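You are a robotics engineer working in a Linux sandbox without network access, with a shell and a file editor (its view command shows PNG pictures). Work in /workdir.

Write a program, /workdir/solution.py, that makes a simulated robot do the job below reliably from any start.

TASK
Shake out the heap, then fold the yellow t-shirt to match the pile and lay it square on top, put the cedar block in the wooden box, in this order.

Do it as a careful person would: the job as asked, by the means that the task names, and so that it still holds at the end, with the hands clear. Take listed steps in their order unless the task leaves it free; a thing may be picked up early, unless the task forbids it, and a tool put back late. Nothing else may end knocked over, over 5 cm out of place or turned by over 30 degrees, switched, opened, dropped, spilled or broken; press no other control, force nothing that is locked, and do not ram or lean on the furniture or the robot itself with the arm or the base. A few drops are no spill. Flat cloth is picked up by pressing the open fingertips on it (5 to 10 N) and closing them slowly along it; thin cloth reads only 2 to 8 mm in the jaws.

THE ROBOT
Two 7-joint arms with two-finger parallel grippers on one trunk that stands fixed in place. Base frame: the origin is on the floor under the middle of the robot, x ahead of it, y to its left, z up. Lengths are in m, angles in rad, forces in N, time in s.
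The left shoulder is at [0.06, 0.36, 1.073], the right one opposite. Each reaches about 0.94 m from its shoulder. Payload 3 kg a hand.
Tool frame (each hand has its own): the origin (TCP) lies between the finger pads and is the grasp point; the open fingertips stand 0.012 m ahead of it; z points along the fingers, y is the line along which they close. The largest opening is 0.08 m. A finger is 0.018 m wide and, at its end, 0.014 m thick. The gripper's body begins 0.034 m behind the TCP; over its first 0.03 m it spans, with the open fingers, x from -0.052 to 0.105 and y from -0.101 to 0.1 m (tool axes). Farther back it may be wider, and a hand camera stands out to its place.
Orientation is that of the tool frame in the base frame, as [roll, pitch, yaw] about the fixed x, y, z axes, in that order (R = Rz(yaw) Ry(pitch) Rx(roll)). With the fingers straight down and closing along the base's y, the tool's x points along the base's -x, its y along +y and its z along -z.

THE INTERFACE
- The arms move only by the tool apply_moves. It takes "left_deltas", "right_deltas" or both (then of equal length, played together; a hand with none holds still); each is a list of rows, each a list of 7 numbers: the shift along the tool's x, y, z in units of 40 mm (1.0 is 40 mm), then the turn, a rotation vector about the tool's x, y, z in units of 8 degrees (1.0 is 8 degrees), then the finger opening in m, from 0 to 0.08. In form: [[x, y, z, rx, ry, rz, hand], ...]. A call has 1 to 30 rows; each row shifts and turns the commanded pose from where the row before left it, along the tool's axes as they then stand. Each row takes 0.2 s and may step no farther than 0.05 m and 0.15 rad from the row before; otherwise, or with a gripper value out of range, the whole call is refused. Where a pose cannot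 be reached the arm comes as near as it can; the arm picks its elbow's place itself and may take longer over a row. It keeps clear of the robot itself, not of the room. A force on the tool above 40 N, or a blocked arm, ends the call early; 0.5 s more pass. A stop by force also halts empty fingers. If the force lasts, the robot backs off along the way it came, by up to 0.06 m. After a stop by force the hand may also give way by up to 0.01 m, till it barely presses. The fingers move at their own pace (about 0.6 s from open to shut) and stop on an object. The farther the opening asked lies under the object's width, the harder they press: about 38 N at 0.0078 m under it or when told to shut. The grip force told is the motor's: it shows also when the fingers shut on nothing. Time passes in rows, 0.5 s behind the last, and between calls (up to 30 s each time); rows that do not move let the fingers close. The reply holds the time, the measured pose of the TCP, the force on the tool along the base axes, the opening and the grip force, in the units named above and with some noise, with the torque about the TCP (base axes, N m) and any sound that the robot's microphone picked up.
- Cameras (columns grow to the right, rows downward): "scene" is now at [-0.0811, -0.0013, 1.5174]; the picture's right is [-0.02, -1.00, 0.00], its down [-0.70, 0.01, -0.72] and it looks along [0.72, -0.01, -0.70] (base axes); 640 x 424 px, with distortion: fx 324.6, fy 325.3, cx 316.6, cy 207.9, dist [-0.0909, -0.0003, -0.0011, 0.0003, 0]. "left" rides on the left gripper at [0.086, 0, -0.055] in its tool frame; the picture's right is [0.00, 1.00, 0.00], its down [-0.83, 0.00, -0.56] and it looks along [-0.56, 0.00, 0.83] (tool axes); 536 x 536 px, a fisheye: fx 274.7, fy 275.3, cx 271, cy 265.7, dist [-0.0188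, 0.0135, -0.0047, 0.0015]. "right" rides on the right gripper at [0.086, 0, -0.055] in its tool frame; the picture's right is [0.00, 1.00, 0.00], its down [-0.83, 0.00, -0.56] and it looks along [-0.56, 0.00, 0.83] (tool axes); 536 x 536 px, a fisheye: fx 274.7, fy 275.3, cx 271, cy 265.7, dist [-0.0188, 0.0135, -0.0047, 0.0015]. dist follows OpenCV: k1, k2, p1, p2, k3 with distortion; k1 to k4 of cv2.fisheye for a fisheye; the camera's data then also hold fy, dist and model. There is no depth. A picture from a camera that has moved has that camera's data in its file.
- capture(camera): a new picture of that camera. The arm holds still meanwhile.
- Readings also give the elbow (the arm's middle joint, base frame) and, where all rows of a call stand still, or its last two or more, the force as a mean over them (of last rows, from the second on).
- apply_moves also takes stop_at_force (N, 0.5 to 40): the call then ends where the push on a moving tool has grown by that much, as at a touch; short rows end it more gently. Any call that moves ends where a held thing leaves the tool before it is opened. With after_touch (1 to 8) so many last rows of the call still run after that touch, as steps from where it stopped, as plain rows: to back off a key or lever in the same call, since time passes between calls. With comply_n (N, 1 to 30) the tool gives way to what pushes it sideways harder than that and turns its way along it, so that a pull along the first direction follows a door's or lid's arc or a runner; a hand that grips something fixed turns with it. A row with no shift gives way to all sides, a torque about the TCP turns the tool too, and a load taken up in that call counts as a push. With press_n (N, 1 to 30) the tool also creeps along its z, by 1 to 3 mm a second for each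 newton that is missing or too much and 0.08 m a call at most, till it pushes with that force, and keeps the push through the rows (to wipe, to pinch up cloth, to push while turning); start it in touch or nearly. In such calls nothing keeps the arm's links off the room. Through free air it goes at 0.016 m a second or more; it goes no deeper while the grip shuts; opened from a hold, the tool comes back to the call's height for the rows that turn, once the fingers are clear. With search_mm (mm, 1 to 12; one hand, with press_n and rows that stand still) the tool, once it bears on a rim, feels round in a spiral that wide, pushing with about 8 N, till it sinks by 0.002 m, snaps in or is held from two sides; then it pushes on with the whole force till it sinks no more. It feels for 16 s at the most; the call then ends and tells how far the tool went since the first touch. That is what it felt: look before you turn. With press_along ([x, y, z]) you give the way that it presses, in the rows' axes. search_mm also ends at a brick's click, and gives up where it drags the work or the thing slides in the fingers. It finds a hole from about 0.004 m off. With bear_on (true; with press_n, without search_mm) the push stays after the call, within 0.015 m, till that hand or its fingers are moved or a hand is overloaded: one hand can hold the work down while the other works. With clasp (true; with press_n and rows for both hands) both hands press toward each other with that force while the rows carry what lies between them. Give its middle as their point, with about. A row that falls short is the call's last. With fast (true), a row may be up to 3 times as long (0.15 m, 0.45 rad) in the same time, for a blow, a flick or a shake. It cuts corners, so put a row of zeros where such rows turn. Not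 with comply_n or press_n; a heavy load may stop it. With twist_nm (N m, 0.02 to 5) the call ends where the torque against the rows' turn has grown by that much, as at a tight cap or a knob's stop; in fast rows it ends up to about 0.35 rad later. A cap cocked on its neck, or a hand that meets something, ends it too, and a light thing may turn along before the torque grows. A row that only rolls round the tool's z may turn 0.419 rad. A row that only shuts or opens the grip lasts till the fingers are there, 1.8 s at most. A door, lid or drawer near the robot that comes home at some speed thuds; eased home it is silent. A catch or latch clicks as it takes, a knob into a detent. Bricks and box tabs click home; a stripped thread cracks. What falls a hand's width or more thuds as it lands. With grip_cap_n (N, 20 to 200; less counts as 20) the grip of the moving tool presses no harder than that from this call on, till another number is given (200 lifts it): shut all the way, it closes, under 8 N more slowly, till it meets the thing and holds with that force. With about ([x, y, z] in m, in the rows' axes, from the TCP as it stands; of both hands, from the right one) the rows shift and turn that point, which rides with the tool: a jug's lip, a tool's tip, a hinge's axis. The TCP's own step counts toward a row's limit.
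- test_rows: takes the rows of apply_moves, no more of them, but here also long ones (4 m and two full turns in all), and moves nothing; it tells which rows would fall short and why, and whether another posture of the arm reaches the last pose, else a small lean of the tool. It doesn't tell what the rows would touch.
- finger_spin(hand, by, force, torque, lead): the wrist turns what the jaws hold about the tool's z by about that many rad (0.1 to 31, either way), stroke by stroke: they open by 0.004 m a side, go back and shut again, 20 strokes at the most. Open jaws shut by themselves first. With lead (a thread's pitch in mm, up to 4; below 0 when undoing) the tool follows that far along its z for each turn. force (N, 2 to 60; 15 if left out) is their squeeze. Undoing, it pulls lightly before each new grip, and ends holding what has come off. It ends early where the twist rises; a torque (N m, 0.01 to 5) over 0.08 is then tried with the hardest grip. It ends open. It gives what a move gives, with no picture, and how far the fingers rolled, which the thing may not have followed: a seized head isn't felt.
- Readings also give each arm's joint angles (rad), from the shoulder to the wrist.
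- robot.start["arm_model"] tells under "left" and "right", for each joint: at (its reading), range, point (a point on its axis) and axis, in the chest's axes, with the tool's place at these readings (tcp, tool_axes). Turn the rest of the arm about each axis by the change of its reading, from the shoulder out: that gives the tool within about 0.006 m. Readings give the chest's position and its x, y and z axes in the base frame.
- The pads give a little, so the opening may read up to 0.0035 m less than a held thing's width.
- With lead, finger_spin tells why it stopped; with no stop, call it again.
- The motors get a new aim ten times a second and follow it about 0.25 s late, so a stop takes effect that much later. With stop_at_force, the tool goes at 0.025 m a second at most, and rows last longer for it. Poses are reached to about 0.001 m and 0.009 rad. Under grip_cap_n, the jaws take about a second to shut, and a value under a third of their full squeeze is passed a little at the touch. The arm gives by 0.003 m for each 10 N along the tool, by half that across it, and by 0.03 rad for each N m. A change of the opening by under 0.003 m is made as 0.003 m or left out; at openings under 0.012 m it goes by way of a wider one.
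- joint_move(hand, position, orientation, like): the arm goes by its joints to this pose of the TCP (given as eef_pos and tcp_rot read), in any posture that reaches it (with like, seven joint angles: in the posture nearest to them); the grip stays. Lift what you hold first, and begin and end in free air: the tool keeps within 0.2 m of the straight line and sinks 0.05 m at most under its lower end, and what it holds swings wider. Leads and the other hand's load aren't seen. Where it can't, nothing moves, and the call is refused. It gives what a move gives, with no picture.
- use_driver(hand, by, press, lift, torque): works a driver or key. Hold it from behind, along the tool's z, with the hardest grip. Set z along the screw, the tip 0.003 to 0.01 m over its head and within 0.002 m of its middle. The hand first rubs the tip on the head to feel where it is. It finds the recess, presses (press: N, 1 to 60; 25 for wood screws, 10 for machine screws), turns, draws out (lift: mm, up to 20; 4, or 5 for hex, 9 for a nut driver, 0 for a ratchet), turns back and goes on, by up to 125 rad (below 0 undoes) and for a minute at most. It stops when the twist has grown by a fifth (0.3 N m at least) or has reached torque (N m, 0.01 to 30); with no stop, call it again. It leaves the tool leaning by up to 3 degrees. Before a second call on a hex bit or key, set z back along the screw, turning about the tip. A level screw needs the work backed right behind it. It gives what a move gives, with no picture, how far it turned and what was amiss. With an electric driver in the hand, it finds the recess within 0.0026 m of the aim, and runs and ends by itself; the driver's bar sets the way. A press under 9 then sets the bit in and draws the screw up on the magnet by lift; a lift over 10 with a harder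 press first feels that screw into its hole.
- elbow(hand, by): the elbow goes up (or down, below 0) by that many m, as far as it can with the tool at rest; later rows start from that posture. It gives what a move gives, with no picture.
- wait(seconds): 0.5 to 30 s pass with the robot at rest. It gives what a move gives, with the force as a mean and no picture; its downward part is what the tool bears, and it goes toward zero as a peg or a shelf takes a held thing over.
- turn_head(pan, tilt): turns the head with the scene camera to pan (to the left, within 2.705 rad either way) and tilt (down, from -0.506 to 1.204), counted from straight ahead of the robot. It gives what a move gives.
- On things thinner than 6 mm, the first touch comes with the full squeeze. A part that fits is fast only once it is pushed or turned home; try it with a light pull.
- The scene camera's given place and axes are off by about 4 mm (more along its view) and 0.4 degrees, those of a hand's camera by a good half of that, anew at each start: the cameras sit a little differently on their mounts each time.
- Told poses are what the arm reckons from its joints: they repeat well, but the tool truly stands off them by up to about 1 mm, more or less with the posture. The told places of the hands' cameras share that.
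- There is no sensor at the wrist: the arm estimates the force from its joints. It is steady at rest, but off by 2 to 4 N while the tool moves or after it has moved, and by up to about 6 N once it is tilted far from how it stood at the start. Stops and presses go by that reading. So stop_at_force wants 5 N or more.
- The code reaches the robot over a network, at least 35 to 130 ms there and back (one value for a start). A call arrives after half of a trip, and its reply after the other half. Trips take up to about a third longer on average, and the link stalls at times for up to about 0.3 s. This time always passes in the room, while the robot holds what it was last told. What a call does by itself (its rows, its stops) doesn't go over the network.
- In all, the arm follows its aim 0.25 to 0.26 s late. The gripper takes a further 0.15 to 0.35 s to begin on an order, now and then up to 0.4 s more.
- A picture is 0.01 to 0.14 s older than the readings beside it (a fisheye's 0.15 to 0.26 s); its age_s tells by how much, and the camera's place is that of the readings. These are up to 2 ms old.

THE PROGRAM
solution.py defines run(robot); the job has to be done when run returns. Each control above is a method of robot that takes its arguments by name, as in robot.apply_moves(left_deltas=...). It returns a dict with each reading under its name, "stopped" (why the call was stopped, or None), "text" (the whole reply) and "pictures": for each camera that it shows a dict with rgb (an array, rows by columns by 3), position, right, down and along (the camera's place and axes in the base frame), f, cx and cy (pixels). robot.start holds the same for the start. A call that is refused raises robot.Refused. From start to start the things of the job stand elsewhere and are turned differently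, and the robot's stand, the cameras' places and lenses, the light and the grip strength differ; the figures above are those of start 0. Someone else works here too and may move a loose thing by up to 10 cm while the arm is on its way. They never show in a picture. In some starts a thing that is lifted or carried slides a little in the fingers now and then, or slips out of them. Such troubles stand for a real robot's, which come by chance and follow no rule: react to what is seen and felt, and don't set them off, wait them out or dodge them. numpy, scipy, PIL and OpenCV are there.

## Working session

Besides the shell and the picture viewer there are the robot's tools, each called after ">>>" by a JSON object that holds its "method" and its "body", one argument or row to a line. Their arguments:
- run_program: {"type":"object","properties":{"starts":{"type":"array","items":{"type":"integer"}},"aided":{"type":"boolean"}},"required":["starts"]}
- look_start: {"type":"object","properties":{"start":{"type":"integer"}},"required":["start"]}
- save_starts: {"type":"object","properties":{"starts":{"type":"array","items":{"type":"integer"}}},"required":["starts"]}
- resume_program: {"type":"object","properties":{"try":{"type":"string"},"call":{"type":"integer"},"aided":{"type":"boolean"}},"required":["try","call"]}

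Start 0 reads:
time_s: 0.0
left_eef_pos: [0.624, 0.2381, 1.0053]
left_tcp_rot: [-3.141, 0.0, -3.142]
left_wrist_force: [0.0, 0.0, 0.0]
left_ft_torque: [0.0, 0.0, 0.0]
left_gripper_width: 0.0801
left_grip_force: 0.0
left_joint angles: [0.129, 0.155, 0.087, 2.047, -0.016, 0.939, 0.225]
left_elbow: [0.188, 0.3361, 1.3721]
right_eef_pos: [0.4939, -0.2707, 1.0971]
right_tcp_rot: [3.142, 0.0, 3.141]
right_wrist_force: [0.0, 0.0, 0.0]
right_ft_torque: [0.0, 0.0, 0.0]
right_gripper_width: 0.0801
right_grip_force: 0.1
right_joint angles: [0.093, -0.337, 0.101, 2.361, 0.037, 1.117, 0.173]
right_elbow: [0.0318, -0.354, 1.398]
chest position: [0.0, -0.0002, 1.073]
chest axes: [[1.0, 0.0, 0.0], [0.0, 1.0, 0.0], [0.0, 0.0, 1.0]]
head pan, tilt: [-0.016, 0.771]
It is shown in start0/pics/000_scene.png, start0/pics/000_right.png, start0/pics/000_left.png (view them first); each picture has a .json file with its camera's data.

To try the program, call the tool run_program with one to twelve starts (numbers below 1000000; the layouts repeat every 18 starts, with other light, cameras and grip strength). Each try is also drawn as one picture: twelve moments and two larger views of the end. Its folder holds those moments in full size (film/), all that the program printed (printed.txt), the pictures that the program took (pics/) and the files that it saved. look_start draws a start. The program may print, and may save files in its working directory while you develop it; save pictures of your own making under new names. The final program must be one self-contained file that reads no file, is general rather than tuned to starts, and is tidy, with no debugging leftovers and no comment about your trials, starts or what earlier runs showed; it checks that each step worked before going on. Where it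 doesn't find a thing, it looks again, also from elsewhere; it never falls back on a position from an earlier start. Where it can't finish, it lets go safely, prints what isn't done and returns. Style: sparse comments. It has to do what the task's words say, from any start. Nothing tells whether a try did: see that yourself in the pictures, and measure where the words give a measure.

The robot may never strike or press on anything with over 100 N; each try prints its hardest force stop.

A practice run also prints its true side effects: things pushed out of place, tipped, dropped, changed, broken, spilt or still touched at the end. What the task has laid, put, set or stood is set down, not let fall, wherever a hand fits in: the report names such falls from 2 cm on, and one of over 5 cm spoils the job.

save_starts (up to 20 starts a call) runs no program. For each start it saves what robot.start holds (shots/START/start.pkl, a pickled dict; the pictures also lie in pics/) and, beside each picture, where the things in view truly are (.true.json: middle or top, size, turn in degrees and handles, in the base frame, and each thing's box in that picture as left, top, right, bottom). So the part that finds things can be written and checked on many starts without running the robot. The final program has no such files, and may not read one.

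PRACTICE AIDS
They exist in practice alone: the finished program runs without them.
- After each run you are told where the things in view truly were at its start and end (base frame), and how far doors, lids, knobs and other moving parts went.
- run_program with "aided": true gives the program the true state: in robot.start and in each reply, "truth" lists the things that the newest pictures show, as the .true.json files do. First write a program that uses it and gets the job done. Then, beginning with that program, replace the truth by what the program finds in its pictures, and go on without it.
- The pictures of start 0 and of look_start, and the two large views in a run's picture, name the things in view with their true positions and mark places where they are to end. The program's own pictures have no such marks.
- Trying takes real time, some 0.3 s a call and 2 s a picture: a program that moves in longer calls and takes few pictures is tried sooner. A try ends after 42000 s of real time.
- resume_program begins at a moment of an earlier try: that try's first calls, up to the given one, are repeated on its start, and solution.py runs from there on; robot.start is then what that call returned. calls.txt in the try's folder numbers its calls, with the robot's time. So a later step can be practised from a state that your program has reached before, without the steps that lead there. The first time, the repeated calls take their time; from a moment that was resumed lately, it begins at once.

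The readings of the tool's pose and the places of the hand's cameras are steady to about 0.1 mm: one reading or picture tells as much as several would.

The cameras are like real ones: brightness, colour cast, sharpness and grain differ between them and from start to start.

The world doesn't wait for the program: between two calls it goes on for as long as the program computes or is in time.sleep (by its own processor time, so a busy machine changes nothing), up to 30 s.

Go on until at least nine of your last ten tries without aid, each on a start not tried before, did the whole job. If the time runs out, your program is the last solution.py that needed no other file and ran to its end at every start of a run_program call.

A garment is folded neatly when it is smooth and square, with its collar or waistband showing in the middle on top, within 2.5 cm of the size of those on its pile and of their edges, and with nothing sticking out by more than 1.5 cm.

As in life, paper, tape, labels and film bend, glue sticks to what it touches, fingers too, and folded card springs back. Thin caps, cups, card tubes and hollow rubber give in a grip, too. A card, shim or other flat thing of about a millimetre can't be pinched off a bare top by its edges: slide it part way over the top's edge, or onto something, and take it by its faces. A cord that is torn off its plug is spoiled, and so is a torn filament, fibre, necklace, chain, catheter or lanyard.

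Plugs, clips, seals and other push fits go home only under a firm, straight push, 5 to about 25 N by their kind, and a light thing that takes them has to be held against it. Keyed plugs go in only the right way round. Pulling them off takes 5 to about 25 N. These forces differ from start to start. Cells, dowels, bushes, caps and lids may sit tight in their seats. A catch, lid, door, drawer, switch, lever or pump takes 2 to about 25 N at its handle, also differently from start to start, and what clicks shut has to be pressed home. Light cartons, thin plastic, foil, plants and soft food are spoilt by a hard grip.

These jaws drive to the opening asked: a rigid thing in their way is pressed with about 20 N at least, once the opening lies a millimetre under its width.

```bash
cd /workdir && ls -laR . | head -50 && cat start0/pics/*.json && nproc && free -g && python3 -c "import cv2, numpy, scipy; print(cv2.__version__, numpy.__version__, scipy.__version__)"; python3 --version; pip list 2>/dev/null
```

```text
.:
total 16
drwxr-xr-x  4 agent agent 4096 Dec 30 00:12 .
drwxr-xr-x 22 root  root  4096 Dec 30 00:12 ..
drwxr-xr-x  2 agent agent 4096 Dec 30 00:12 pics
drwxr-xr-x  3 agent agent 4096 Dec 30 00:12 start0

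./pics:
total 8
drwxr-xr-x 2 agent agent 4096 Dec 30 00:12 .
drwxr-xr-x 4 agent agent 4096 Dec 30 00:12 ..

./start0:
total 12
drwxr-xr-x 3 agent agent 4096 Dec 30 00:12 .
drwxr-xr-x 4 agent agent 4096 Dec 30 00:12 ..
drwxr-xr-x 2 agent agent 4096 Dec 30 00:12 pics

./start0/pics:
total 1036
drwxr-xr-x 2 agent agent   4096 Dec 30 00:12 .
drwxr-xr-x 3 agent agent   4096 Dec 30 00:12 ..
-rw-r--r-- 1 agent agent    272 Jan  1  1970 000_left.json
-rw-r--r-- 1 agent agent 318402 Jan  1  1970 000_left.png
-rw-r--r-- 1 agent agent    269 Jan  1  1970 000_right.json
-rw-r--r-- 1 agent agent 352152 Jan  1  1970 000_right.png
-rw-r--r-- 1 agent agent    281 Jan  1  1970 000_scene.json
-rw-r--r-- 1 agent agent 366977 Jan  1  1970 000_scene.png
{"position": [0.5388, 0.2388, 1.0608], "right": [0.0004, 1.0, 0.0005], "down": [0.8283, -0.0006, 0.5602], "along": [0.5602, 0.0002, -0.8283], "f": 274.7, "cx": 271.0, "cy": 265.7, "fy": 275.3, "dist": [-0.0188, 0.0135, -0.0047, 0.0015], "model": "fisheye", "age_s": 0.207}{"position": [0.408, -0.2711, 1.1515], "right": [0.0006, 1.0, 0.0005], "down": [0.8284, -0.0008, 0.5601], "along": [0.5601, 0.0, -0.8284], "f": 274.7, "cx": 271.0, "cy": 265.7, "fy": 275.3, "dist": [-0.0188, 0.0135, -0.0047, 0.0015], "model": "fisheye", "age_s": 0.229}{"position": [-0.0811, -0.0013, 1.5174], "right": [-0.0156, -0.9999, 0.0], "down": [-0.6965, 0.0109, -0.7175], "along": [0.7174, -0.0112, -0.6966], "f": 324.6, "cx": 316.6, "cy": 207.9, "fy": 325.3, "dist": [-0.0909, -0.0003, -0.0011, 0.0003, 0], "model": "radial", "age_s": 0.021}2
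               total        used        free      shared  buff/cache   available
Mem:               3           0           3           0           0           3
Swap:              0           0           0
4.12.0 2.3.5 1.16.1
Python 3.13.15
```

View /workdir/start0/pics/000_scene.png

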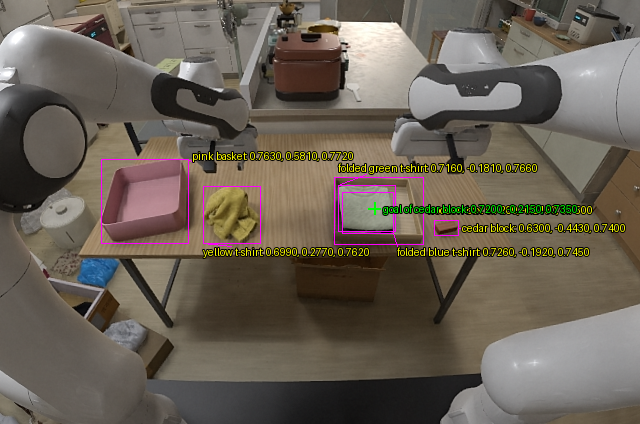

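View /workdir/start0/pics/000_left.png

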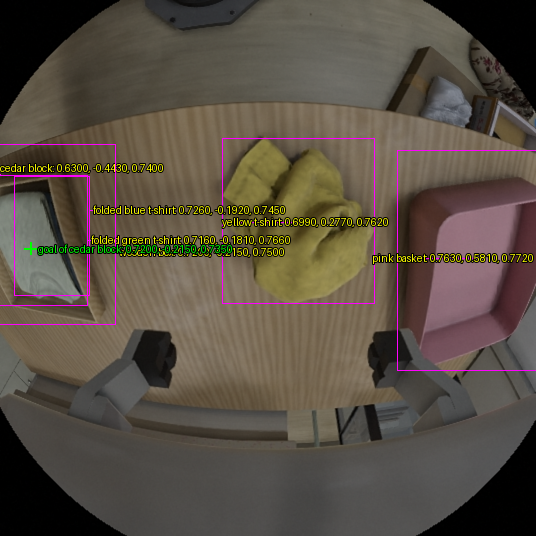

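View /workdir/start0/pics/000_right.png

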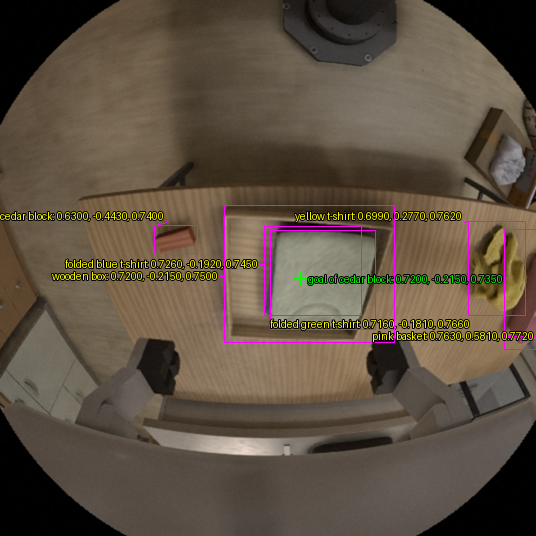

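>>> {"method": "save_starts", "body": {
  "starts": [0,1,2,3,4,5,6,7,8,9,10,11,12,13,14,15,16,17]
}}

```text
shots/0: start.pkl, pics/000_scene.true.json, pics/000_right.true.json, pics/000_left.true.json
shots/1: start.pkl, pics/000_scene.true.json, pics/000_right.true.json, pics/000_left.true.json
shots/2: start.pkl, pics/000_scene.true.json, pics/000_right.true.json, pics/000_left.true.json
shots/3: start.pkl, pics/000_scene.true.json, pics/000_right.true.json, pics/000_left.true.json
shots/4: start.pkl, pics/000_scene.true.json, pics/000_right.true.json, pics/000_left.true.json
shots/5: start.pkl, pics/000_scene.true.json, pics/000_right.true.json, pics/000_left.true.json
shots/6: start.pkl, pics/000_scene.true.json, pics/000_right.true.json, pics/000_left.true.json
shots/7: start.pkl, pics/000_scene.true.json, pics/000_right.true.json, pics/000_left.true.json
shots/8: start.pkl, pics/000_scene.true.json, pics/000_right.true.json, pics/000_left.true.json
shots/9: start.pkl, pics/000_scene.true.json, pics/000_right.true.json, pics/000_left.true.json
shots/10: start.pkl, pics/000_scene.true.json, pics/000_right.true.json, pics/000_left.true.json
shots/11: start.pkl, pics/000_scene.true.json, pics/000_right.true.json, pics/000_left.true.json
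shots/12: start.pkl, pics/000_scene.true.json, pics/000_right.true.json, pics/000_left.true.json
shots/13: start.pkl, pics/000_scene.true.json, pics/000_right.true.json, pics/000_left.true.json
shots/14: start.pkl, pics/000_scene.true.json, pics/000_right.true.json, pics/000_left.true.json
shots/15: start.pkl, pics/000_scene.true.json, pics/000_right.true.json, pics/000_left.true.json
shots/16: start.pkl, pics/000_scene.true.json, pics/000_right.true.json, pics/000_left.true.json
shots/17: start.pkl, pics/000_scene.true.json, pics/000_right.true.json, pics/000_left.true.json
```

>>> {"method": "look_start", "body": {
  "start": 1
}}

```text
time_s: 0.0
left_eef_pos: [0.5514, 0.1859, 1.0449]
left_tcp_rot: [3.141, 0.001, 3.14]
left_wrist_force: [0.0, 0.0, 0.0]
left_ft_torque: [0.0, 0.0, 0.0]
left_gripper_width: 0.08
left_grip_force: 0.1
left_joint angles: [0.253, -0.051, 0.087, 2.201, 0.003, 0.991, 0.337]
left_elbow: [0.122, 0.337, 1.3929]
right_eef_pos: [0.5494, -0.2792, 1.0444]
right_tcp_rot: [-3.142, -0.001, 3.141]
right_wrist_force: [0.0, 0.0, 0.0]
right_ft_torque: [0.0, 0.0, 0.0]
right_gripper_width: 0.08
right_grip_force: 0.1
right_joint angles: [0.082, -0.122, 0.079, 2.283, 0.012, 0.981, 0.154]
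right_elbow: [0.1019, -0.35, 1.3971]
chest position: [-0.0001, -0.0, 1.073]
chest axes: [[1.0, 0.0, 0.0], [0.0, 1.0, 0.0], [0.0, 0.0, 1.0]]
head pan, tilt: [-0.063, 0.735]
pictures: runs/002_start1/pics/000_scene.png, runs/002_start1/pics/000_right.png, runs/002_start1/pics/000_left.png
```

```bash
cd /workdir && ls -R shots/0 runs | head -40; cat shots/0/pics/000_scene.true.json; echo; python3 -c "
import pickle
d=pickle.load(open('shots/0/start.pkl','rb'))
for k,v in d.items():
    if k=='pictures':
        for c,p in v.items(): print(c,{a:(b.shape if a=='rgb' else b) for a,b in p.items()})
    else: print(k,repr(v))
"
```

```text
runs:
002_start1

runs/002_start1:
pics

runs/002_start1/pics:
000_left.json
000_left.png
000_right.json
000_right.png
000_scene.json
000_scene.png

shots/0:
pics
start.pkl

shots/0/pics:
000_left.json
000_left.png
000_left.true.json
000_right.json
000_right.png
000_right.true.json
000_scene.json
000_scene.png
000_scene.true.json
{"time_s": 0.0, "things": [{"name": "yellow t-shirt", "centre": [0.699, 0.277, 0.762], "corners": [[0.75, 0.378, 0.734], [0.582, 0.229, 0.738], [0.655, 0.179, 0.732], [0.799, 0.348, 0.734]], "top_z": 0.841, "own_corners": [[0.695, 0.356, 0.731], [0.704, 0.284, 0.731], [0.601, 0.228, 0.731], [0.776, 0.332, 0.731]], "lies_open": 0.2, "neck": [0.677, 0.193, 0.735], "box": [203, 186, 260, 243]}, {"name": "cedar block", "centre": [0.63, -0.443, 0.74], "size": [0.07, 0.032, 0.02], "yaw": -76.0, "tilt": 0, "foot_top_z": [0.73, 0.75], "box": [434, 220, 458, 235]}, {"name": "wooden box", "top": [0.72, -0.215, 0.735], "size": [0.264, 0.264], "yaw": -94.0}, {"name": "folded green t-shirt", "centre": [0.716, -0.181, 0.766], "size": [0.189, 0.229, 0.021], "yaw": -92.0, "tilt": 0, "foot_top_z": [0.756, 0.777], "box": [338, 185,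 395, 231]}, {"name": "wooden box", "centre": [0.72, -0.215, 0.75], "size": [0.28, 0.28, 0.04], "yaw": -94.0, "tilt": 0, "foot_top_z": [0.73, 0.77], "box": [334, 177, 423, 244]}, {"name": "folded blue t-shirt", "centre": [0.726, -0.192, 0.745], "size": [0.189, 0.229, 0.021], "yaw": -95.0, "tilt": 0, "foot_top_z": [0.733, 0.757], "box": [342, 192, 393, 233]}, {"name": "pink basket", "centre": [0.763, 0.581, 0.772], "size": [0.31, 0.25, 0.085], "yaw": 14.0, "tilt": 0, "foot_top_z": [0.73, 0.815], "box": [101, 159, 188, 243]}]}
stopped None
text 'time_s: 0.0\nleft_eef_pos: [0.624, 0.2381, 1.0053]\nleft_tcp_rot: [-3.141, 0.0, -3.142]\nleft_wrist_force: [0.0, 0.0, 0.0]\nleft_ft_torque: [0.0, 0.0, 0.0]\nleft_gripper_width: 0.0801\nleft_grip_force: 0.0\nleft_joint angles: [0.129, 0.155, 0.087, 2.047, -0.016, 0.939, 0.225]\nleft_elbow: [0.188, 0.3361, 1.3721]\nright_eef_pos: [0.4939, -0.2707, 1.0971]\nright_tcp_rot: [3.142, 0.0, 3.141]\nright_wrist_force: [0.0, 0.0, 0.0]\nright_ft_torque: [0.0, 0.0, 0.0]\nright_gripper_width: 0.0801\nright_grip_force: 0.1\nright_joint angles: [0.093, -0.337, 0.101, 2.361, 0.037, 1.117, 0.173]\nright_elbow: [0.0318, -0.354, 1.398]\nchest position: [0.0, -0.0002, 1.073]\nchest axes: [[1.0, 0.0, 0.0], [0.0, 1.0, 0.0], [0.0, 0.0, 1.0]]\nhead pan, tilt: [-0.016, 0.771]'
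time_s 0.0
left_eef_pos [0.624, 0.2381, 1.0053]
left_tcp_rot [-3.141, 0.0, -3.142]
left_wrist_force [0.0, 0.0, 0.0]
left_ft_torque [0.0, 0.0, 0.0]
left_gripper_width 0.0801
left_grip_force 0.0
left_joint angles [0.129, 0.155, 0.087, 2.047, -0.016, 0.939, 0.225]
left_elbow [0.188, 0.3361, 1.3721]
right_eef_pos [0.4939, -0.2707, 1.0971]
right_tcp_rot [3.142, 0.0, 3.141]
right_wrist_force [0.0, 0.0, 0.0]
right_ft_torque [0.0, 0.0, 0.0]
right_gripper_width 0.0801
right_grip_force 0.1
right_joint angles [0.093, -0.337, 0.101, 2.361, 0.037, 1.117, 0.173]
right_elbow [0.0318, -0.354, 1.398]
chest position [0.0, -0.0002, 1.073]
chest axes [[1.0, 0.0, 0.0], [0.0, 1.0, 0.0], [0.0, 0.0, 1.0]]
head pan, tilt [-0.016, 0.771]
scene {'position': array([-8.1100e-02, -1.3000e-03,  1.5174e+00]), 'right': array([-0.0156, -0.9999,  0.    ]), 'down': array([-0.6965,  0.0109, -0.7175]), 'along': array([ 0.7174, -0.0112, -0.6966]), 'f': 324.6, 'cx': 316.6, 'cy': 207.9, 'fy': 325.3, 'dist': array([-0.0909, -0.0003, -0.0011,  0.0003,  0.    ]), 'model': 'radial', 'age_s': 0.021, 'rgb': (424, 640, 3)}
right {'position': array([ 0.408 , -0.2711,  1.1515]), 'right': array([6.e-04, 1.e+00, 5.e-04]), 'down': array([ 8.284e-01, -8.000e-04,  5.601e-01]), 'along': array([ 0.5601,  0.    , -0.8284]), 'f': 274.7, 'cx': 271.0, 'cy': 265.7, 'fy': 275.3, 'dist': array([-0.0188,  0.0135, -0.0047,  0.0015]), 'model': 'fisheye', 'age_s': 0.229, 'rgb': (536, 536, 3)}
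left {'position': array([0.5388, 0.2388, 1.0608]), 'right': array([4.e-04, 1.e+00, 5.e-04]), 'down': array([ 8.283e-01, -6.000e-04,  5.602e-01]), 'along': array([ 5.602e-01,  2.000e-04, -8.283e-01]), 'f': 274.7, 'cx': 271.0, 'cy': 265.7, 'fy': 275.3, 'dist': array([-0.0188,  0.0135, -0.0047,  0.0015]), 'model': 'fisheye', 'age_s': 0.207, 'rgb': (536, 536, 3)}
arm_model {'left': {'at': [0.12898, 0.15551, 0.08692, 2.04745, -0.01641, 0.93951, 0.2248], 'range': [[-2.86234, 2.86234], [-1.72788, 1.72788], [-2.86234, 2.86234], [0.10472, 3.03687], [-2.86234, 2.86234], [-0.57596, 3.12414], [-3.64774, 2.07694]], 'point': [[0.06, 0.36, 0.0], [0.06, 0.36, 0.0], [0.1085, 0.3537, 0.3122], [0.1881, 0.3362, 0.2995], [0.5381, 0.2576, 0.1393], [0.5381, 0.2576, 0.1393], [0.6238, 0.238, 0.0323]], 'axis': [[0.0, 0.0, -1.0], [0.1286, 0.9917, 0.0], [-0.1536, 0.0199, -0.9879], [0.2132, 0.9769, -0.0134], [-0.7868, 0.1798, 0.5904], [0.2227, 0.9749, -0.0001], [0.0003, 0.0001, 1.0]], 'slides': [False, False, False, False, False, False, False], 'tcp': [0.6238, 0.238, -0.0677], 'tool_axes': [[-1.0, -0.0002, 0.0003], [-0.0002, 1.0, -0.0001], [-0.0003, -0.0001, -1.0]]}, 'right': {'at': [0.0932, -0.33755, 0.10105, 2.36091, 0.037, 1.11736, 0.17244], 'range': [[-2.86234, 2.86234], [-1.72788, 1.72788], [-2.86234, 2.86234], [0.10472, 3.03687], [-2.86234, 2.86234], [-0.57596, 3.12414], [-3.64774, 2.07694]], 'point': [[0.06, -0.36, 0.0], [0.06, -0.36, 0.0], [-0.0442, -0.3697, 0.2982], [0.0321, -0.3542, 0.3253], [0.4072, -0.2859, 0.2311], [0.4072, -0.2859, 0.2311], [0.4939, -0.2708, 0.124]], 'axis': [[0.0, 0.0, 1.0], [-0.0931, 0.9957, 0.0], [-0.3298, -0.0308, 0.9436], [-0.1874, 0.9817, -0.0334], [0.8854, 0.1541, -0.4385], [-0.1715, 0.9852, -0.0001], [-0.0005, -0.0002, -1.0]], 'slides': [False, False, False, False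, False, False, False], 'tcp': [0.4938, -0.2708, 0.024], 'tool_axes': [[-1.0, 0.0, 0.0005], [0.0, 1.0, -0.0002], [-0.0005, -0.0002, -1.0]]}}
```

View /workdir/runs/002_start1/pics/000_scene.png

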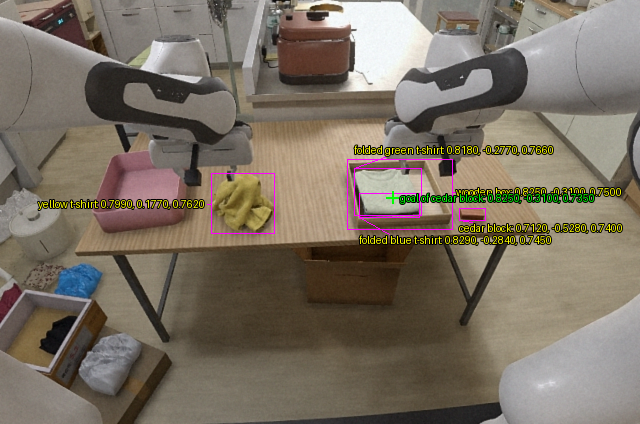

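```bash
cd /workdir && python3 -c "
import json,pickle,numpy as np,cv2
ims=[]
for s in range(18):
    d=json.load(open(f'shots/{s}/pics/000_scene.true.json'))
    st=pickle.load(open(f'shots/{s}/start.pkl','rb'))
    print('---',s, st['chest position'], st['head pan, tilt'])
    for t in d['things']:
        print('  ',t['name'],{k:v for k,v in t.items() if k in('centre','size','yaw','top_z','lies_open','foot_top_z')})
    ims.append(st['pictures']['scene']['rgb'][90:300,40:600])
rows=[np.hstack(ims[i:i+3]) for i in range(0,18,3)]
cv2.imwrite('pics/montage.png',np.vstack(rows)[:,:,::-1])
"
```

```text
--- 0 [0.0, -0.0002, 1.073] [-0.016, 0.771]
   yellow t-shirt {'centre': [0.699, 0.277, 0.762], 'top_z': 0.841, 'lies_open': 0.2}
   cedar block {'centre': [0.63, -0.443, 0.74], 'size': [0.07, 0.032, 0.02], 'yaw': -76.0, 'foot_top_z': [0.73, 0.75]}
   wooden box {'size': [0.264, 0.264], 'yaw': -94.0}
   folded green t-shirt {'centre': [0.716, -0.181, 0.766], 'size': [0.189, 0.229, 0.021], 'yaw': -92.0, 'foot_top_z': [0.756, 0.777]}
   wooden box {'centre': [0.72, -0.215, 0.75], 'size': [0.28, 0.28, 0.04], 'yaw': -94.0, 'foot_top_z': [0.73, 0.77]}
   folded blue t-shirt {'centre': [0.726, -0.192, 0.745], 'size': [0.189, 0.229, 0.021], 'yaw': -95.0, 'foot_top_z': [0.733, 0.757]}
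   pink basket {'centre': [0.763, 0.581, 0.772], 'size': [0.31, 0.25, 0.085], 'yaw': 14.0, 'foot_top_z': [0.73, 0.815]}
--- 1 [-0.0001, -0.0, 1.073] [-0.063, 0.735]
   yellow t-shirt {'centre': [0.799, 0.177, 0.762], 'top_z': 0.841, 'lies_open': 0.2}
   cedar block {'centre': [0.712, -0.528, 0.74], 'size': [0.07, 0.032, 0.02], 'yaw': -97.0, 'foot_top_z': [0.73, 0.75]}
   wooden box {'size': [0.264, 0.264], 'yaw': -90.0}
   folded green t-shirt {'centre': [0.818, -0.277, 0.766], 'size': [0.189, 0.229, 0.021], 'yaw': -89.0, 'foot_top_z': [0.756, 0.777]}
   folded blue t-shirt {'centre': [0.829, -0.284, 0.745], 'size': [0.189, 0.229, 0.021], 'yaw': -91.0, 'foot_top_z': [0.733, 0.757]}
   wooden box {'centre': [0.825, -0.31, 0.75], 'size': [0.28, 0.28, 0.04], 'yaw': -90.0, 'foot_top_z': [0.73, 0.77]}
--- 2 [0.0001, -0.0001, 1.0729] [-0.061, 0.749]
   yellow t-shirt {'centre': [0.731, 0.183, 0.762], 'top_z': 0.841, 'lies_open': 0.21}
   cedar block {'centre': [0.67, -0.542, 0.74], 'size': [0.07, 0.032, 0.02], 'yaw': -70.0, 'foot_top_z': [0.73, 0.75]}
   wooden box {'size': [0.264, 0.264], 'yaw': -90.0}
   folded green t-shirt {'centre': [0.768, -0.277, 0.766], 'size': [0.189, 0.229, 0.021], 'yaw': -89.0, 'foot_top_z': [0.756, 0.777]}
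   folded blue t-shirt {'centre': [0.779, -0.284, 0.745], 'size': [0.189, 0.229, 0.021], 'yaw': -91.0, 'foot_top_z': [0.733, 0.757]}
   wooden box {'centre': [0.775, -0.31, 0.75], 'size': [0.28, 0.28, 0.04], 'yaw': -90.0, 'foot_top_z': [0.73, 0.77]}
--- 3 [-0.0001, 0.0001, 1.0729] [-0.166, 0.777]
   yellow t-shirt {'centre': [0.699, 0.177, 0.762], 'top_z': 0.841, 'lies_open': 0.2}
   cedar block {'centre': [0.59, -0.517, 0.74], 'size': [0.07, 0.032, 0.02], 'yaw': -92.0, 'foot_top_z': [0.73, 0.75]}
   wooden box {'size': [0.264, 0.264], 'yaw': -84.0}
   folded green t-shirt {'centre': [0.709, -0.274, 0.766], 'size': [0.189, 0.229, 0.021], 'yaw': -82.0, 'foot_top_z': [0.756, 0.777]}
   wooden box {'centre': [0.719, -0.307, 0.75], 'size': [0.28, 0.28, 0.04], 'yaw': -84.0, 'foot_top_z': [0.73, 0.77]}
   folded blue t-shirt {'centre': [0.722, -0.276, 0.745], 'size': [0.189, 0.229, 0.021], 'yaw': -85.0, 'foot_top_z': [0.733, 0.757]}
--- 4 [0.0, -0.0001, 1.0728] [-0.112, 0.78]
   yellow t-shirt {'centre': [0.681, 0.183, 0.762], 'top_z': 0.841, 'lies_open': 0.21}
   cedar block {'centre': [0.608, -0.529, 0.74], 'size': [0.07, 0.032, 0.02], 'yaw': -85.0, 'foot_top_z': [0.73, 0.75]}
   wooden box {'size': [0.264, 0.264], 'yaw': -93.0}
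   folded green t-shirt {'centre': [0.723, -0.276, 0.766], 'size': [0.189, 0.229, 0.021], 'yaw': -92.0, 'foot_top_z': [0.756, 0.777]}
   wooden box {'centre': [0.728, -0.31, 0.75], 'size': [0.28, 0.28, 0.04], 'yaw': -93.0, 'foot_top_z': [0.73, 0.77]}
   folded blue t-shirt {'centre': [0.733, -0.287, 0.745], 'size': [0.189, 0.229, 0.021], 'yaw': -95.0, 'foot_top_z': [0.733, 0.757]}
--- 5 [0.0001, 0.0001, 1.0729] [-0.113, 0.784]
   yellow t-shirt {'centre': [0.731, 0.233, 0.762], 'top_z': 0.841, 'lies_open': 0.21}
   cedar block {'centre': [0.676, -0.468, 0.74], 'size': [0.07, 0.032, 0.02], 'yaw': -72.0, 'foot_top_z': [0.73, 0.75]}
   wooden box {'size': [0.264, 0.264], 'yaw': -90.0}
   folded green t-shirt {'centre': [0.768, -0.225, 0.766], 'size': [0.189, 0.229, 0.021], 'yaw': -89.0, 'foot_top_z': [0.756, 0.777]}
   wooden box {'centre': [0.775, -0.259, 0.75], 'size': [0.28, 0.28, 0.04], 'yaw': -90.0, 'foot_top_z': [0.73, 0.77]}
   folded blue t-shirt {'centre': [0.779, -0.233, 0.745], 'size': [0.189, 0.229, 0.021], 'yaw': -92.0, 'foot_top_z': [0.733, 0.757]}
--- 6 [0.0001, 0.0001, 1.0732] [-0.18, 0.777]
   yellow t-shirt {'centre': [0.681, 0.133, 0.762], 'top_z': 0.841, 'lies_open': 0.21}
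   cedar block {'centre': [0.611, -0.578, 0.74], 'size': [0.07, 0.032, 0.02], 'yaw': -91.0, 'foot_top_z': [0.73, 0.75]}
   wooden box {'size': [0.264, 0.264], 'yaw': -94.0}
   folded green t-shirt {'centre': [0.704, -0.328, 0.766], 'size': [0.189, 0.229, 0.021], 'yaw': -92.0, 'foot_top_z': [0.756, 0.777]}
--- 7 [-0.0001, 0.0, 1.073] [-0.185, 0.815]
   yellow t-shirt {'centre': [0.681, 0.183, 0.762], 'top_z': 0.841, 'lies_open': 0.21}
   cedar block {'centre': [0.623, -0.519, 0.74], 'size': [0.07, 0.032, 0.02], 'yaw': -79.0, 'foot_top_z': [0.73, 0.75]}
   wooden box {'size': [0.264, 0.264], 'yaw': -85.0}
   folded green t-shirt {'centre': [0.732, -0.273, 0.766], 'size': [0.189, 0.229, 0.021], 'yaw': -84.0, 'foot_top_z': [0.756, 0.777]}
   folded blue t-shirt {'centre': [0.745, -0.276, 0.745], 'size': [0.189, 0.229, 0.021], 'yaw': -86.0, 'foot_top_z': [0.733, 0.757]}
   pink basket {'centre': [0.728, 0.477, 0.772], 'size': [0.31, 0.25, 0.085], 'yaw': 7.0, 'foot_top_z': [0.73, 0.815]}
   wooden box {'centre': [0.741, -0.306, 0.75], 'size': [0.28, 0.28, 0.04], 'yaw': -85.0, 'foot_top_z': [0.73, 0.77]}
--- 8 [-0.0, -0.0, 1.073] [-0.206, 0.799]
   yellow t-shirt {'centre': [0.699, 0.177, 0.762], 'top_z': 0.841, 'lies_open': 0.2}
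   cedar block {'centre': [0.596, -0.544, 0.74], 'size': [0.07, 0.032, 0.02], 'yaw': -96.0, 'foot_top_z': [0.73, 0.75]}
   wooden box {'size': [0.264, 0.264], 'yaw': -87.0}
   folded green t-shirt {'centre': [0.713, -0.276, 0.766], 'size': [0.189, 0.229, 0.021], 'yaw': -86.0, 'foot_top_z': [0.756, 0.777]}
   folded blue t-shirt {'centre': [0.727, -0.281, 0.745], 'size': [0.189, 0.229, 0.021], 'yaw': -88.0, 'foot_top_z': [0.733, 0.757]}
   wooden box {'centre': [0.722, -0.309, 0.75], 'size': [0.28, 0.28, 0.04], 'yaw': -87.0, 'foot_top_z': [0.73, 0.77]}
   pink basket {'centre': [0.761, 0.472, 0.772], 'size': [0.31, 0.25, 0.085], 'yaw': 13.0, 'foot_top_z': [0.73, 0.815]}
--- 9 [-0.0002, 0.0001, 1.0728] [-0.201, 0.806]
   yellow t-shirt {'centre': [0.699, 0.177, 0.762], 'top_z': 0.841, 'lies_open': 0.2}
   cedar block {'centre': [0.591, -0.546, 0.74], 'size': [0.07, 0.032, 0.02], 'yaw': -73.0, 'foot_top_z': [0.73, 0.75]}
   wooden box {'size': [0.264, 0.264], 'yaw': -92.0}
   folded green t-shirt {'centre': [0.763, -0.278, 0.766], 'size': [0.189, 0.229, 0.021], 'yaw': -91.0, 'foot_top_z': [0.756, 0.777]}
   pink basket {'centre': [0.754, 0.484, 0.772], 'size': [0.31, 0.25, 0.085], 'yaw': -9.0, 'foot_top_z': [0.73, 0.815]}
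   folded blue t-shirt {'centre': [0.773, -0.288, 0.745], 'size': [0.189, 0.229, 0.021], 'yaw': -94.0, 'foot_top_z': [0.733, 0.757]}
   wooden box {'centre': [0.768, -0.312, 0.75], 'size': [0.28, 0.28, 0.04], 'yaw': -92.0, 'foot_top_z': [0.73, 0.77]}
--- 10 [0.0, -0.0, 1.073] [-0.222, 0.763]
   yellow t-shirt {'centre': [0.699, 0.077, 0.762], 'top_z': 0.841, 'lies_open': 0.2}
   cedar block {'centre': [0.591, -0.577, 0.74], 'size': [0.07, 0.032, 0.02], 'yaw': -109.0, 'foot_top_z': [0.73, 0.75]}
   wooden box {'size': [0.264, 0.264], 'yaw': -97.0}
   folded green t-shirt {'centre': [0.795, -0.375, 0.766], 'size': [0.189, 0.229, 0.021], 'yaw': -96.0, 'foot_top_z': [0.756, 0.777]}
   folded blue t-shirt {'centre': [0.805, -0.389, 0.745], 'size': [0.189, 0.229, 0.021], 'yaw': -98.0, 'foot_top_z': [0.733, 0.757]}
   wooden box {'centre': [0.798, -0.409, 0.75], 'size': [0.28, 0.28, 0.04], 'yaw': -97.0, 'foot_top_z': [0.73, 0.77]}
--- 11 [0.0002, -0.0001, 1.0732] [-0.199, 0.796]
   yellow t-shirt {'centre': [0.681, 0.133, 0.762], 'top_z': 0.841, 'lies_open': 0.21}
   cedar block {'centre': [0.599, -0.555, 0.74], 'size': [0.07, 0.032, 0.02], 'yaw': -88.0, 'foot_top_z': [0.73, 0.75]}
   wooden box {'size': [0.264, 0.264], 'yaw': -89.0}
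   folded green t-shirt {'centre': [0.721, -0.329, 0.766], 'size': [0.189, 0.229, 0.021], 'yaw': -88.0, 'foot_top_z': [0.756, 0.777]}
   folded blue t-shirt {'centre': [0.732, -0.336, 0.745], 'size': [0.189, 0.229, 0.021], 'yaw': -91.0, 'foot_top_z': [0.733, 0.757]}
   wooden box {'centre': [0.728, -0.362, 0.75], 'size': [0.28, 0.28, 0.04], 'yaw': -89.0, 'foot_top_z': [0.73, 0.77]}
--- 12 [-0.0, -0.0001, 1.0732] [-0.075, 0.782]
   yellow t-shirt {'centre': [0.749, 0.277, 0.762], 'top_z': 0.841, 'lies_open': 0.2}
   cedar block {'centre': [0.637, -0.421, 0.74], 'size': [0.07, 0.032, 0.02], 'yaw': -99.0, 'foot_top_z': [0.73, 0.75]}
   wooden box {'size': [0.264, 0.264], 'yaw': -88.0}
   folded green t-shirt {'centre': [0.774, -0.172, 0.766], 'size': [0.189, 0.229, 0.021], 'yaw': -87.0, 'foot_top_z': [0.756, 0.777]}
   wooden box {'centre': [0.782, -0.205, 0.75], 'size': [0.28, 0.28, 0.04], 'yaw': -88.0, 'foot_top_z': [0.73, 0.77]}
   folded blue t-shirt {'centre': [0.787, -0.178, 0.745], 'size': [0.189, 0.229, 0.021], 'yaw': -89.0, 'foot_top_z': [0.733, 0.757]}
--- 13 [0.0002, -0.0002, 1.073] [-0.098, 0.754]
   yellow t-shirt {'centre': [0.699, 0.177, 0.762], 'top_z': 0.841, 'lies_open': 0.2}
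   cedar block {'centre': [0.626, -0.543, 0.74], 'size': [0.07, 0.032, 0.02], 'yaw': -63.0, 'foot_top_z': [0.73, 0.75]}
   wooden box {'size': [0.264, 0.264], 'yaw': -86.0}
   folded green t-shirt {'centre': [0.737, -0.275, 0.766], 'size': [0.189, 0.229, 0.021], 'yaw': -85.0, 'foot_top_z': [0.756, 0.777]}
   wooden box {'centre': [0.746, -0.308, 0.75], 'size': [0.28, 0.28, 0.04], 'yaw': -86.0, 'foot_top_z': [0.73, 0.77]}
   folded blue t-shirt {'centre': [0.751, -0.279, 0.745], 'size': [0.189, 0.229, 0.021], 'yaw': -88.0, 'foot_top_z': [0.733, 0.757]}
   pink basket {'centre': [0.733, 0.466, 0.772], 'size': [0.31, 0.25, 0.085], 'yaw': 3.0, 'foot_top_z': [0.73, 0.815]}
--- 14 [0.0, 0.0001, 1.073] [-0.072, 0.768]
   yellow t-shirt {'centre': [0.681, 0.183, 0.762], 'top_z': 0.841, 'lies_open': 0.21}
   cedar block {'centre': [0.609, -0.546, 0.74], 'size': [0.07, 0.032, 0.02], 'yaw': -78.0, 'foot_top_z': [0.73, 0.75]}
   wooden box {'size': [0.264, 0.264], 'yaw': -92.0}
   folded green t-shirt {'centre': [0.746, -0.276, 0.766], 'size': [0.189, 0.229, 0.021], 'yaw': -91.0, 'foot_top_z': [0.756, 0.777]}
   wooden box {'centre': [0.752, -0.31, 0.75], 'size': [0.28, 0.28, 0.04], 'yaw': -92.0, 'foot_top_z': [0.73, 0.77]}
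   folded blue t-shirt {'centre': [0.757, -0.286, 0.745], 'size': [0.189, 0.229, 0.021], 'yaw': -93.0, 'foot_top_z': [0.733, 0.757]}
   pink basket {'centre': [0.757, 0.468, 0.772], 'size': [0.31, 0.25, 0.085], 'yaw': -2.0, 'foot_top_z': [0.73, 0.815]}
--- 15 [-0.0001, 0.0001, 1.0729] [-0.07, 0.632]
   yellow t-shirt {'centre': [0.699, 0.177, 0.762], 'top_z': 0.841, 'lies_open': 0.2}
   cedar block {'centre': [0.589, -0.534, 0.74], 'size': [0.07, 0.032, 0.02], 'yaw': -104.0, 'foot_top_z': [0.73, 0.75]}
   wooden box {'size': [0.264, 0.264], 'yaw': -90.0}
   folded green t-shirt {'centre': [0.725, -0.279, 0.766], 'size': [0.189, 0.229, 0.021], 'yaw': -89.0, 'foot_top_z': [0.756, 0.777]}
   wooden box {'centre': [0.732, -0.312, 0.75], 'size': [0.28, 0.28, 0.04], 'yaw': -90.0, 'foot_top_z': [0.73, 0.77]}
   folded blue t-shirt {'centre': [0.736, -0.287, 0.745], 'size': [0.189, 0.229, 0.021], 'yaw': -92.0, 'foot_top_z': [0.733, 0.757]}
--- 16 [-0.0001, 0.0001, 1.073] [-0.047, 0.766]
   yellow t-shirt {'centre': [0.699, 0.227, 0.762], 'top_z': 0.841, 'lies_open': 0.2}
   cedar block {'centre': [0.629, -0.475, 0.74], 'size': [0.07, 0.032, 0.02], 'yaw': -77.0, 'foot_top_z': [0.73, 0.75]}
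   wooden box {'size': [0.264, 0.264], 'yaw': -88.0}
   folded green t-shirt {'centre': [0.732, -0.227, 0.766], 'size': [0.189, 0.229, 0.021], 'yaw': -86.0, 'foot_top_z': [0.756, 0.777]}
   folded blue t-shirt {'centre': [0.745, -0.233, 0.745], 'size': [0.189, 0.229, 0.021], 'yaw': -89.0, 'foot_top_z': [0.733, 0.757]}
   wooden box {'centre': [0.74, -0.26, 0.75], 'size': [0.28, 0.28, 0.04], 'yaw': -88.0, 'foot_top_z': [0.73, 0.77]}
--- 17 [0.0001, 0.0, 1.073] [-0.096, 0.773]
   yellow t-shirt {'centre': [0.681, 0.183, 0.762], 'top_z': 0.841, 'lies_open': 0.21}
   cedar block {'centre': [0.626, -0.54, 0.74], 'size': [0.07, 0.032, 0.02], 'yaw': -64.0, 'foot_top_z': [0.73, 0.75]}
   wooden box {'size': [0.264, 0.264], 'yaw': -86.0}
   folded green t-shirt {'centre': [0.701, -0.276, 0.766], 'size': [0.189, 0.229, 0.021], 'yaw': -85.0, 'foot_top_z': [0.756, 0.777]}
   wooden box {'centre': [0.71, -0.308, 0.75], 'size': [0.28, 0.28, 0.04], 'yaw': -86.0, 'foot_top_z': [0.73, 0.77]}
   folded blue t-shirt {'centre': [0.715, -0.28, 0.745], 'size': [0.189, 0.229, 0.021], 'yaw': -88.0, 'foot_top_z': [0.733, 0.757]}
```

View /workdir/pics/montage.png

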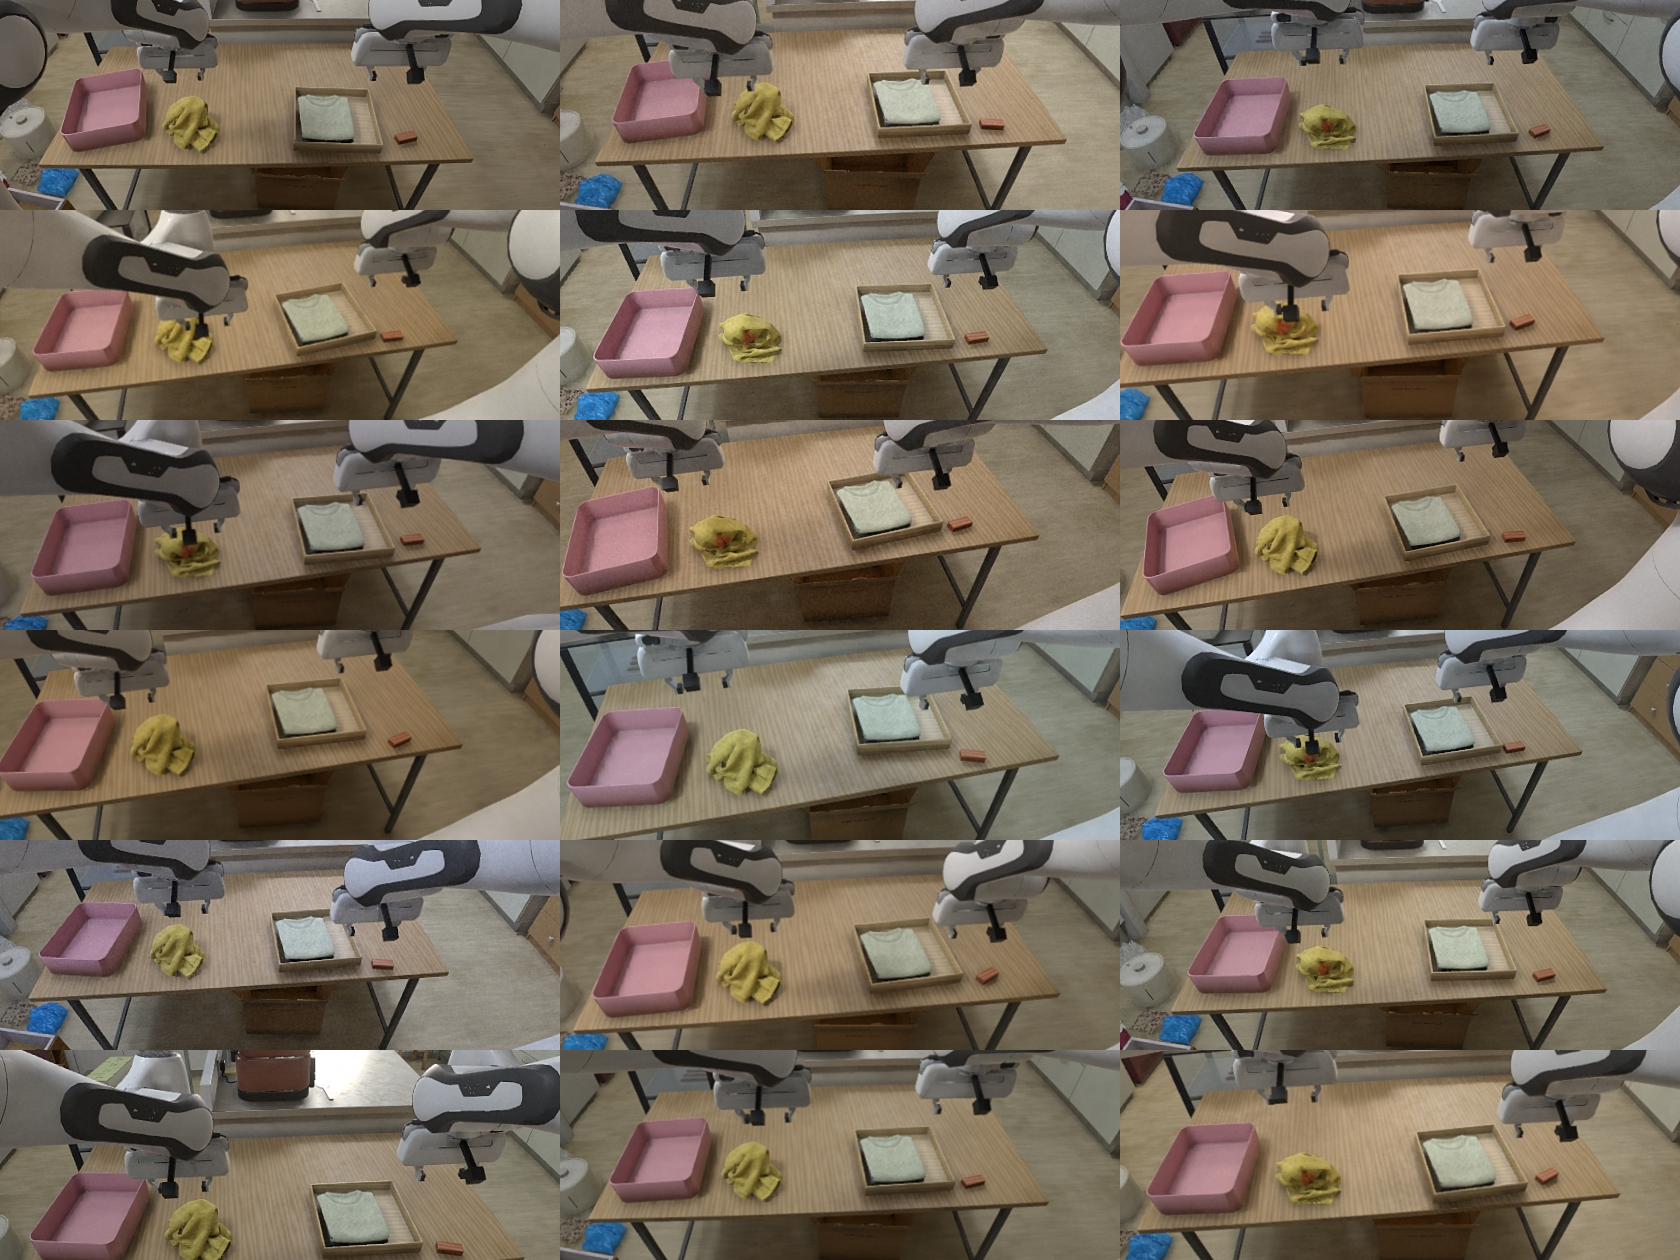

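```bash
cd /workdir && python3 -c "
import json,pickle,numpy as np,cv2
for s in (0,1,2,4,17):
    d=json.load(open(f'shots/{s}/pics/000_scene.true.json'))
    print(s,d['things'][0])
ims=[]
for s,c in ((0,'left'),(4,'left'),(1,'right'),(6,'right')):
    st=pickle.load(open(f'shots/{s}/start.pkl','rb'))
    ims.append(cv2.resize(st['pictures'][c]['rgb'][60:400,100:440],None,fx=2.2,fy=2.2,interpolation=cv2.INTER_CUBIC))
cv2.imwrite('pics/m2.png',np.vstack([np.hstack(ims[:2]),np.hstack(ims[2:])])[:,:,::-1])
"
```

```text
0 {'name': 'yellow t-shirt', 'centre': [0.699, 0.277, 0.762], 'corners': [[0.75, 0.378, 0.734], [0.582, 0.229, 0.738], [0.655, 0.179, 0.732], [0.799, 0.348, 0.734]], 'top_z': 0.841, 'own_corners': [[0.695, 0.356, 0.731], [0.704, 0.284, 0.731], [0.601, 0.228, 0.731], [0.776, 0.332, 0.731]], 'lies_open': 0.2, 'neck': [0.677, 0.193, 0.735], 'box': [203, 186, 260, 243]}
1 {'name': 'yellow t-shirt', 'centre': [0.799, 0.177, 0.762], 'corners': [[0.85, 0.278, 0.734], [0.682, 0.129, 0.738], [0.755, 0.079, 0.732], [0.899, 0.248, 0.734]], 'top_z': 0.841, 'own_corners': [[0.795, 0.256, 0.731], [0.804, 0.184, 0.731], [0.701, 0.128, 0.731], [0.876, 0.232, 0.731]], 'lies_open': 0.2, 'neck': [0.777, 0.093, 0.735], 'box': [211, 173, 274, 233]}
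2 {'name': 'yellow t-shirt', 'centre': [0.731, 0.183, 0.762], 'corners': [[0.775, 0.281, 0.732], [0.631, 0.112, 0.734], [0.68, 0.082, 0.734], [0.848, 0.231, 0.738]], 'top_z': 0.841, 'own_corners': [[0.735, 0.104, 0.731], [0.726, 0.176, 0.731], [0.829, 0.232, 0.731], [0.654, 0.128, 0.731]], 'lies_open': 0.21, 'neck': [0.753, 0.267, 0.735], 'box': [219, 194, 276, 240]}
4 {'name': 'yellow t-shirt', 'centre': [0.681, 0.183, 0.762], 'corners': [[0.725, 0.281, 0.732], [0.581, 0.112, 0.734], [0.63, 0.082, 0.734], [0.798, 0.231, 0.738]], 'top_z': 0.841, 'own_corners': [[0.685, 0.104, 0.731], [0.676, 0.176, 0.731], [0.779, 0.232, 0.731], [0.604, 0.128, 0.731]], 'lies_open': 0.21, 'neck': [0.703, 0.267, 0.735], 'box': [198, 193, 262, 243]}
17 {'name': 'yellow t-shirt', 'centre': [0.681, 0.183, 0.762], 'corners': [[0.725, 0.281, 0.732], [0.581, 0.112, 0.734], [0.63, 0.082, 0.734], [0.798, 0.231, 0.738]], 'top_z': 0.841, 'own_corners': [[0.685, 0.104, 0.731], [0.676, 0.176, 0.731], [0.779, 0.232, 0.731], [0.604, 0.128, 0.731]], 'lies_open': 0.21, 'neck': [0.703, 0.267, 0.735], 'box': [196, 192, 262, 245]}
```

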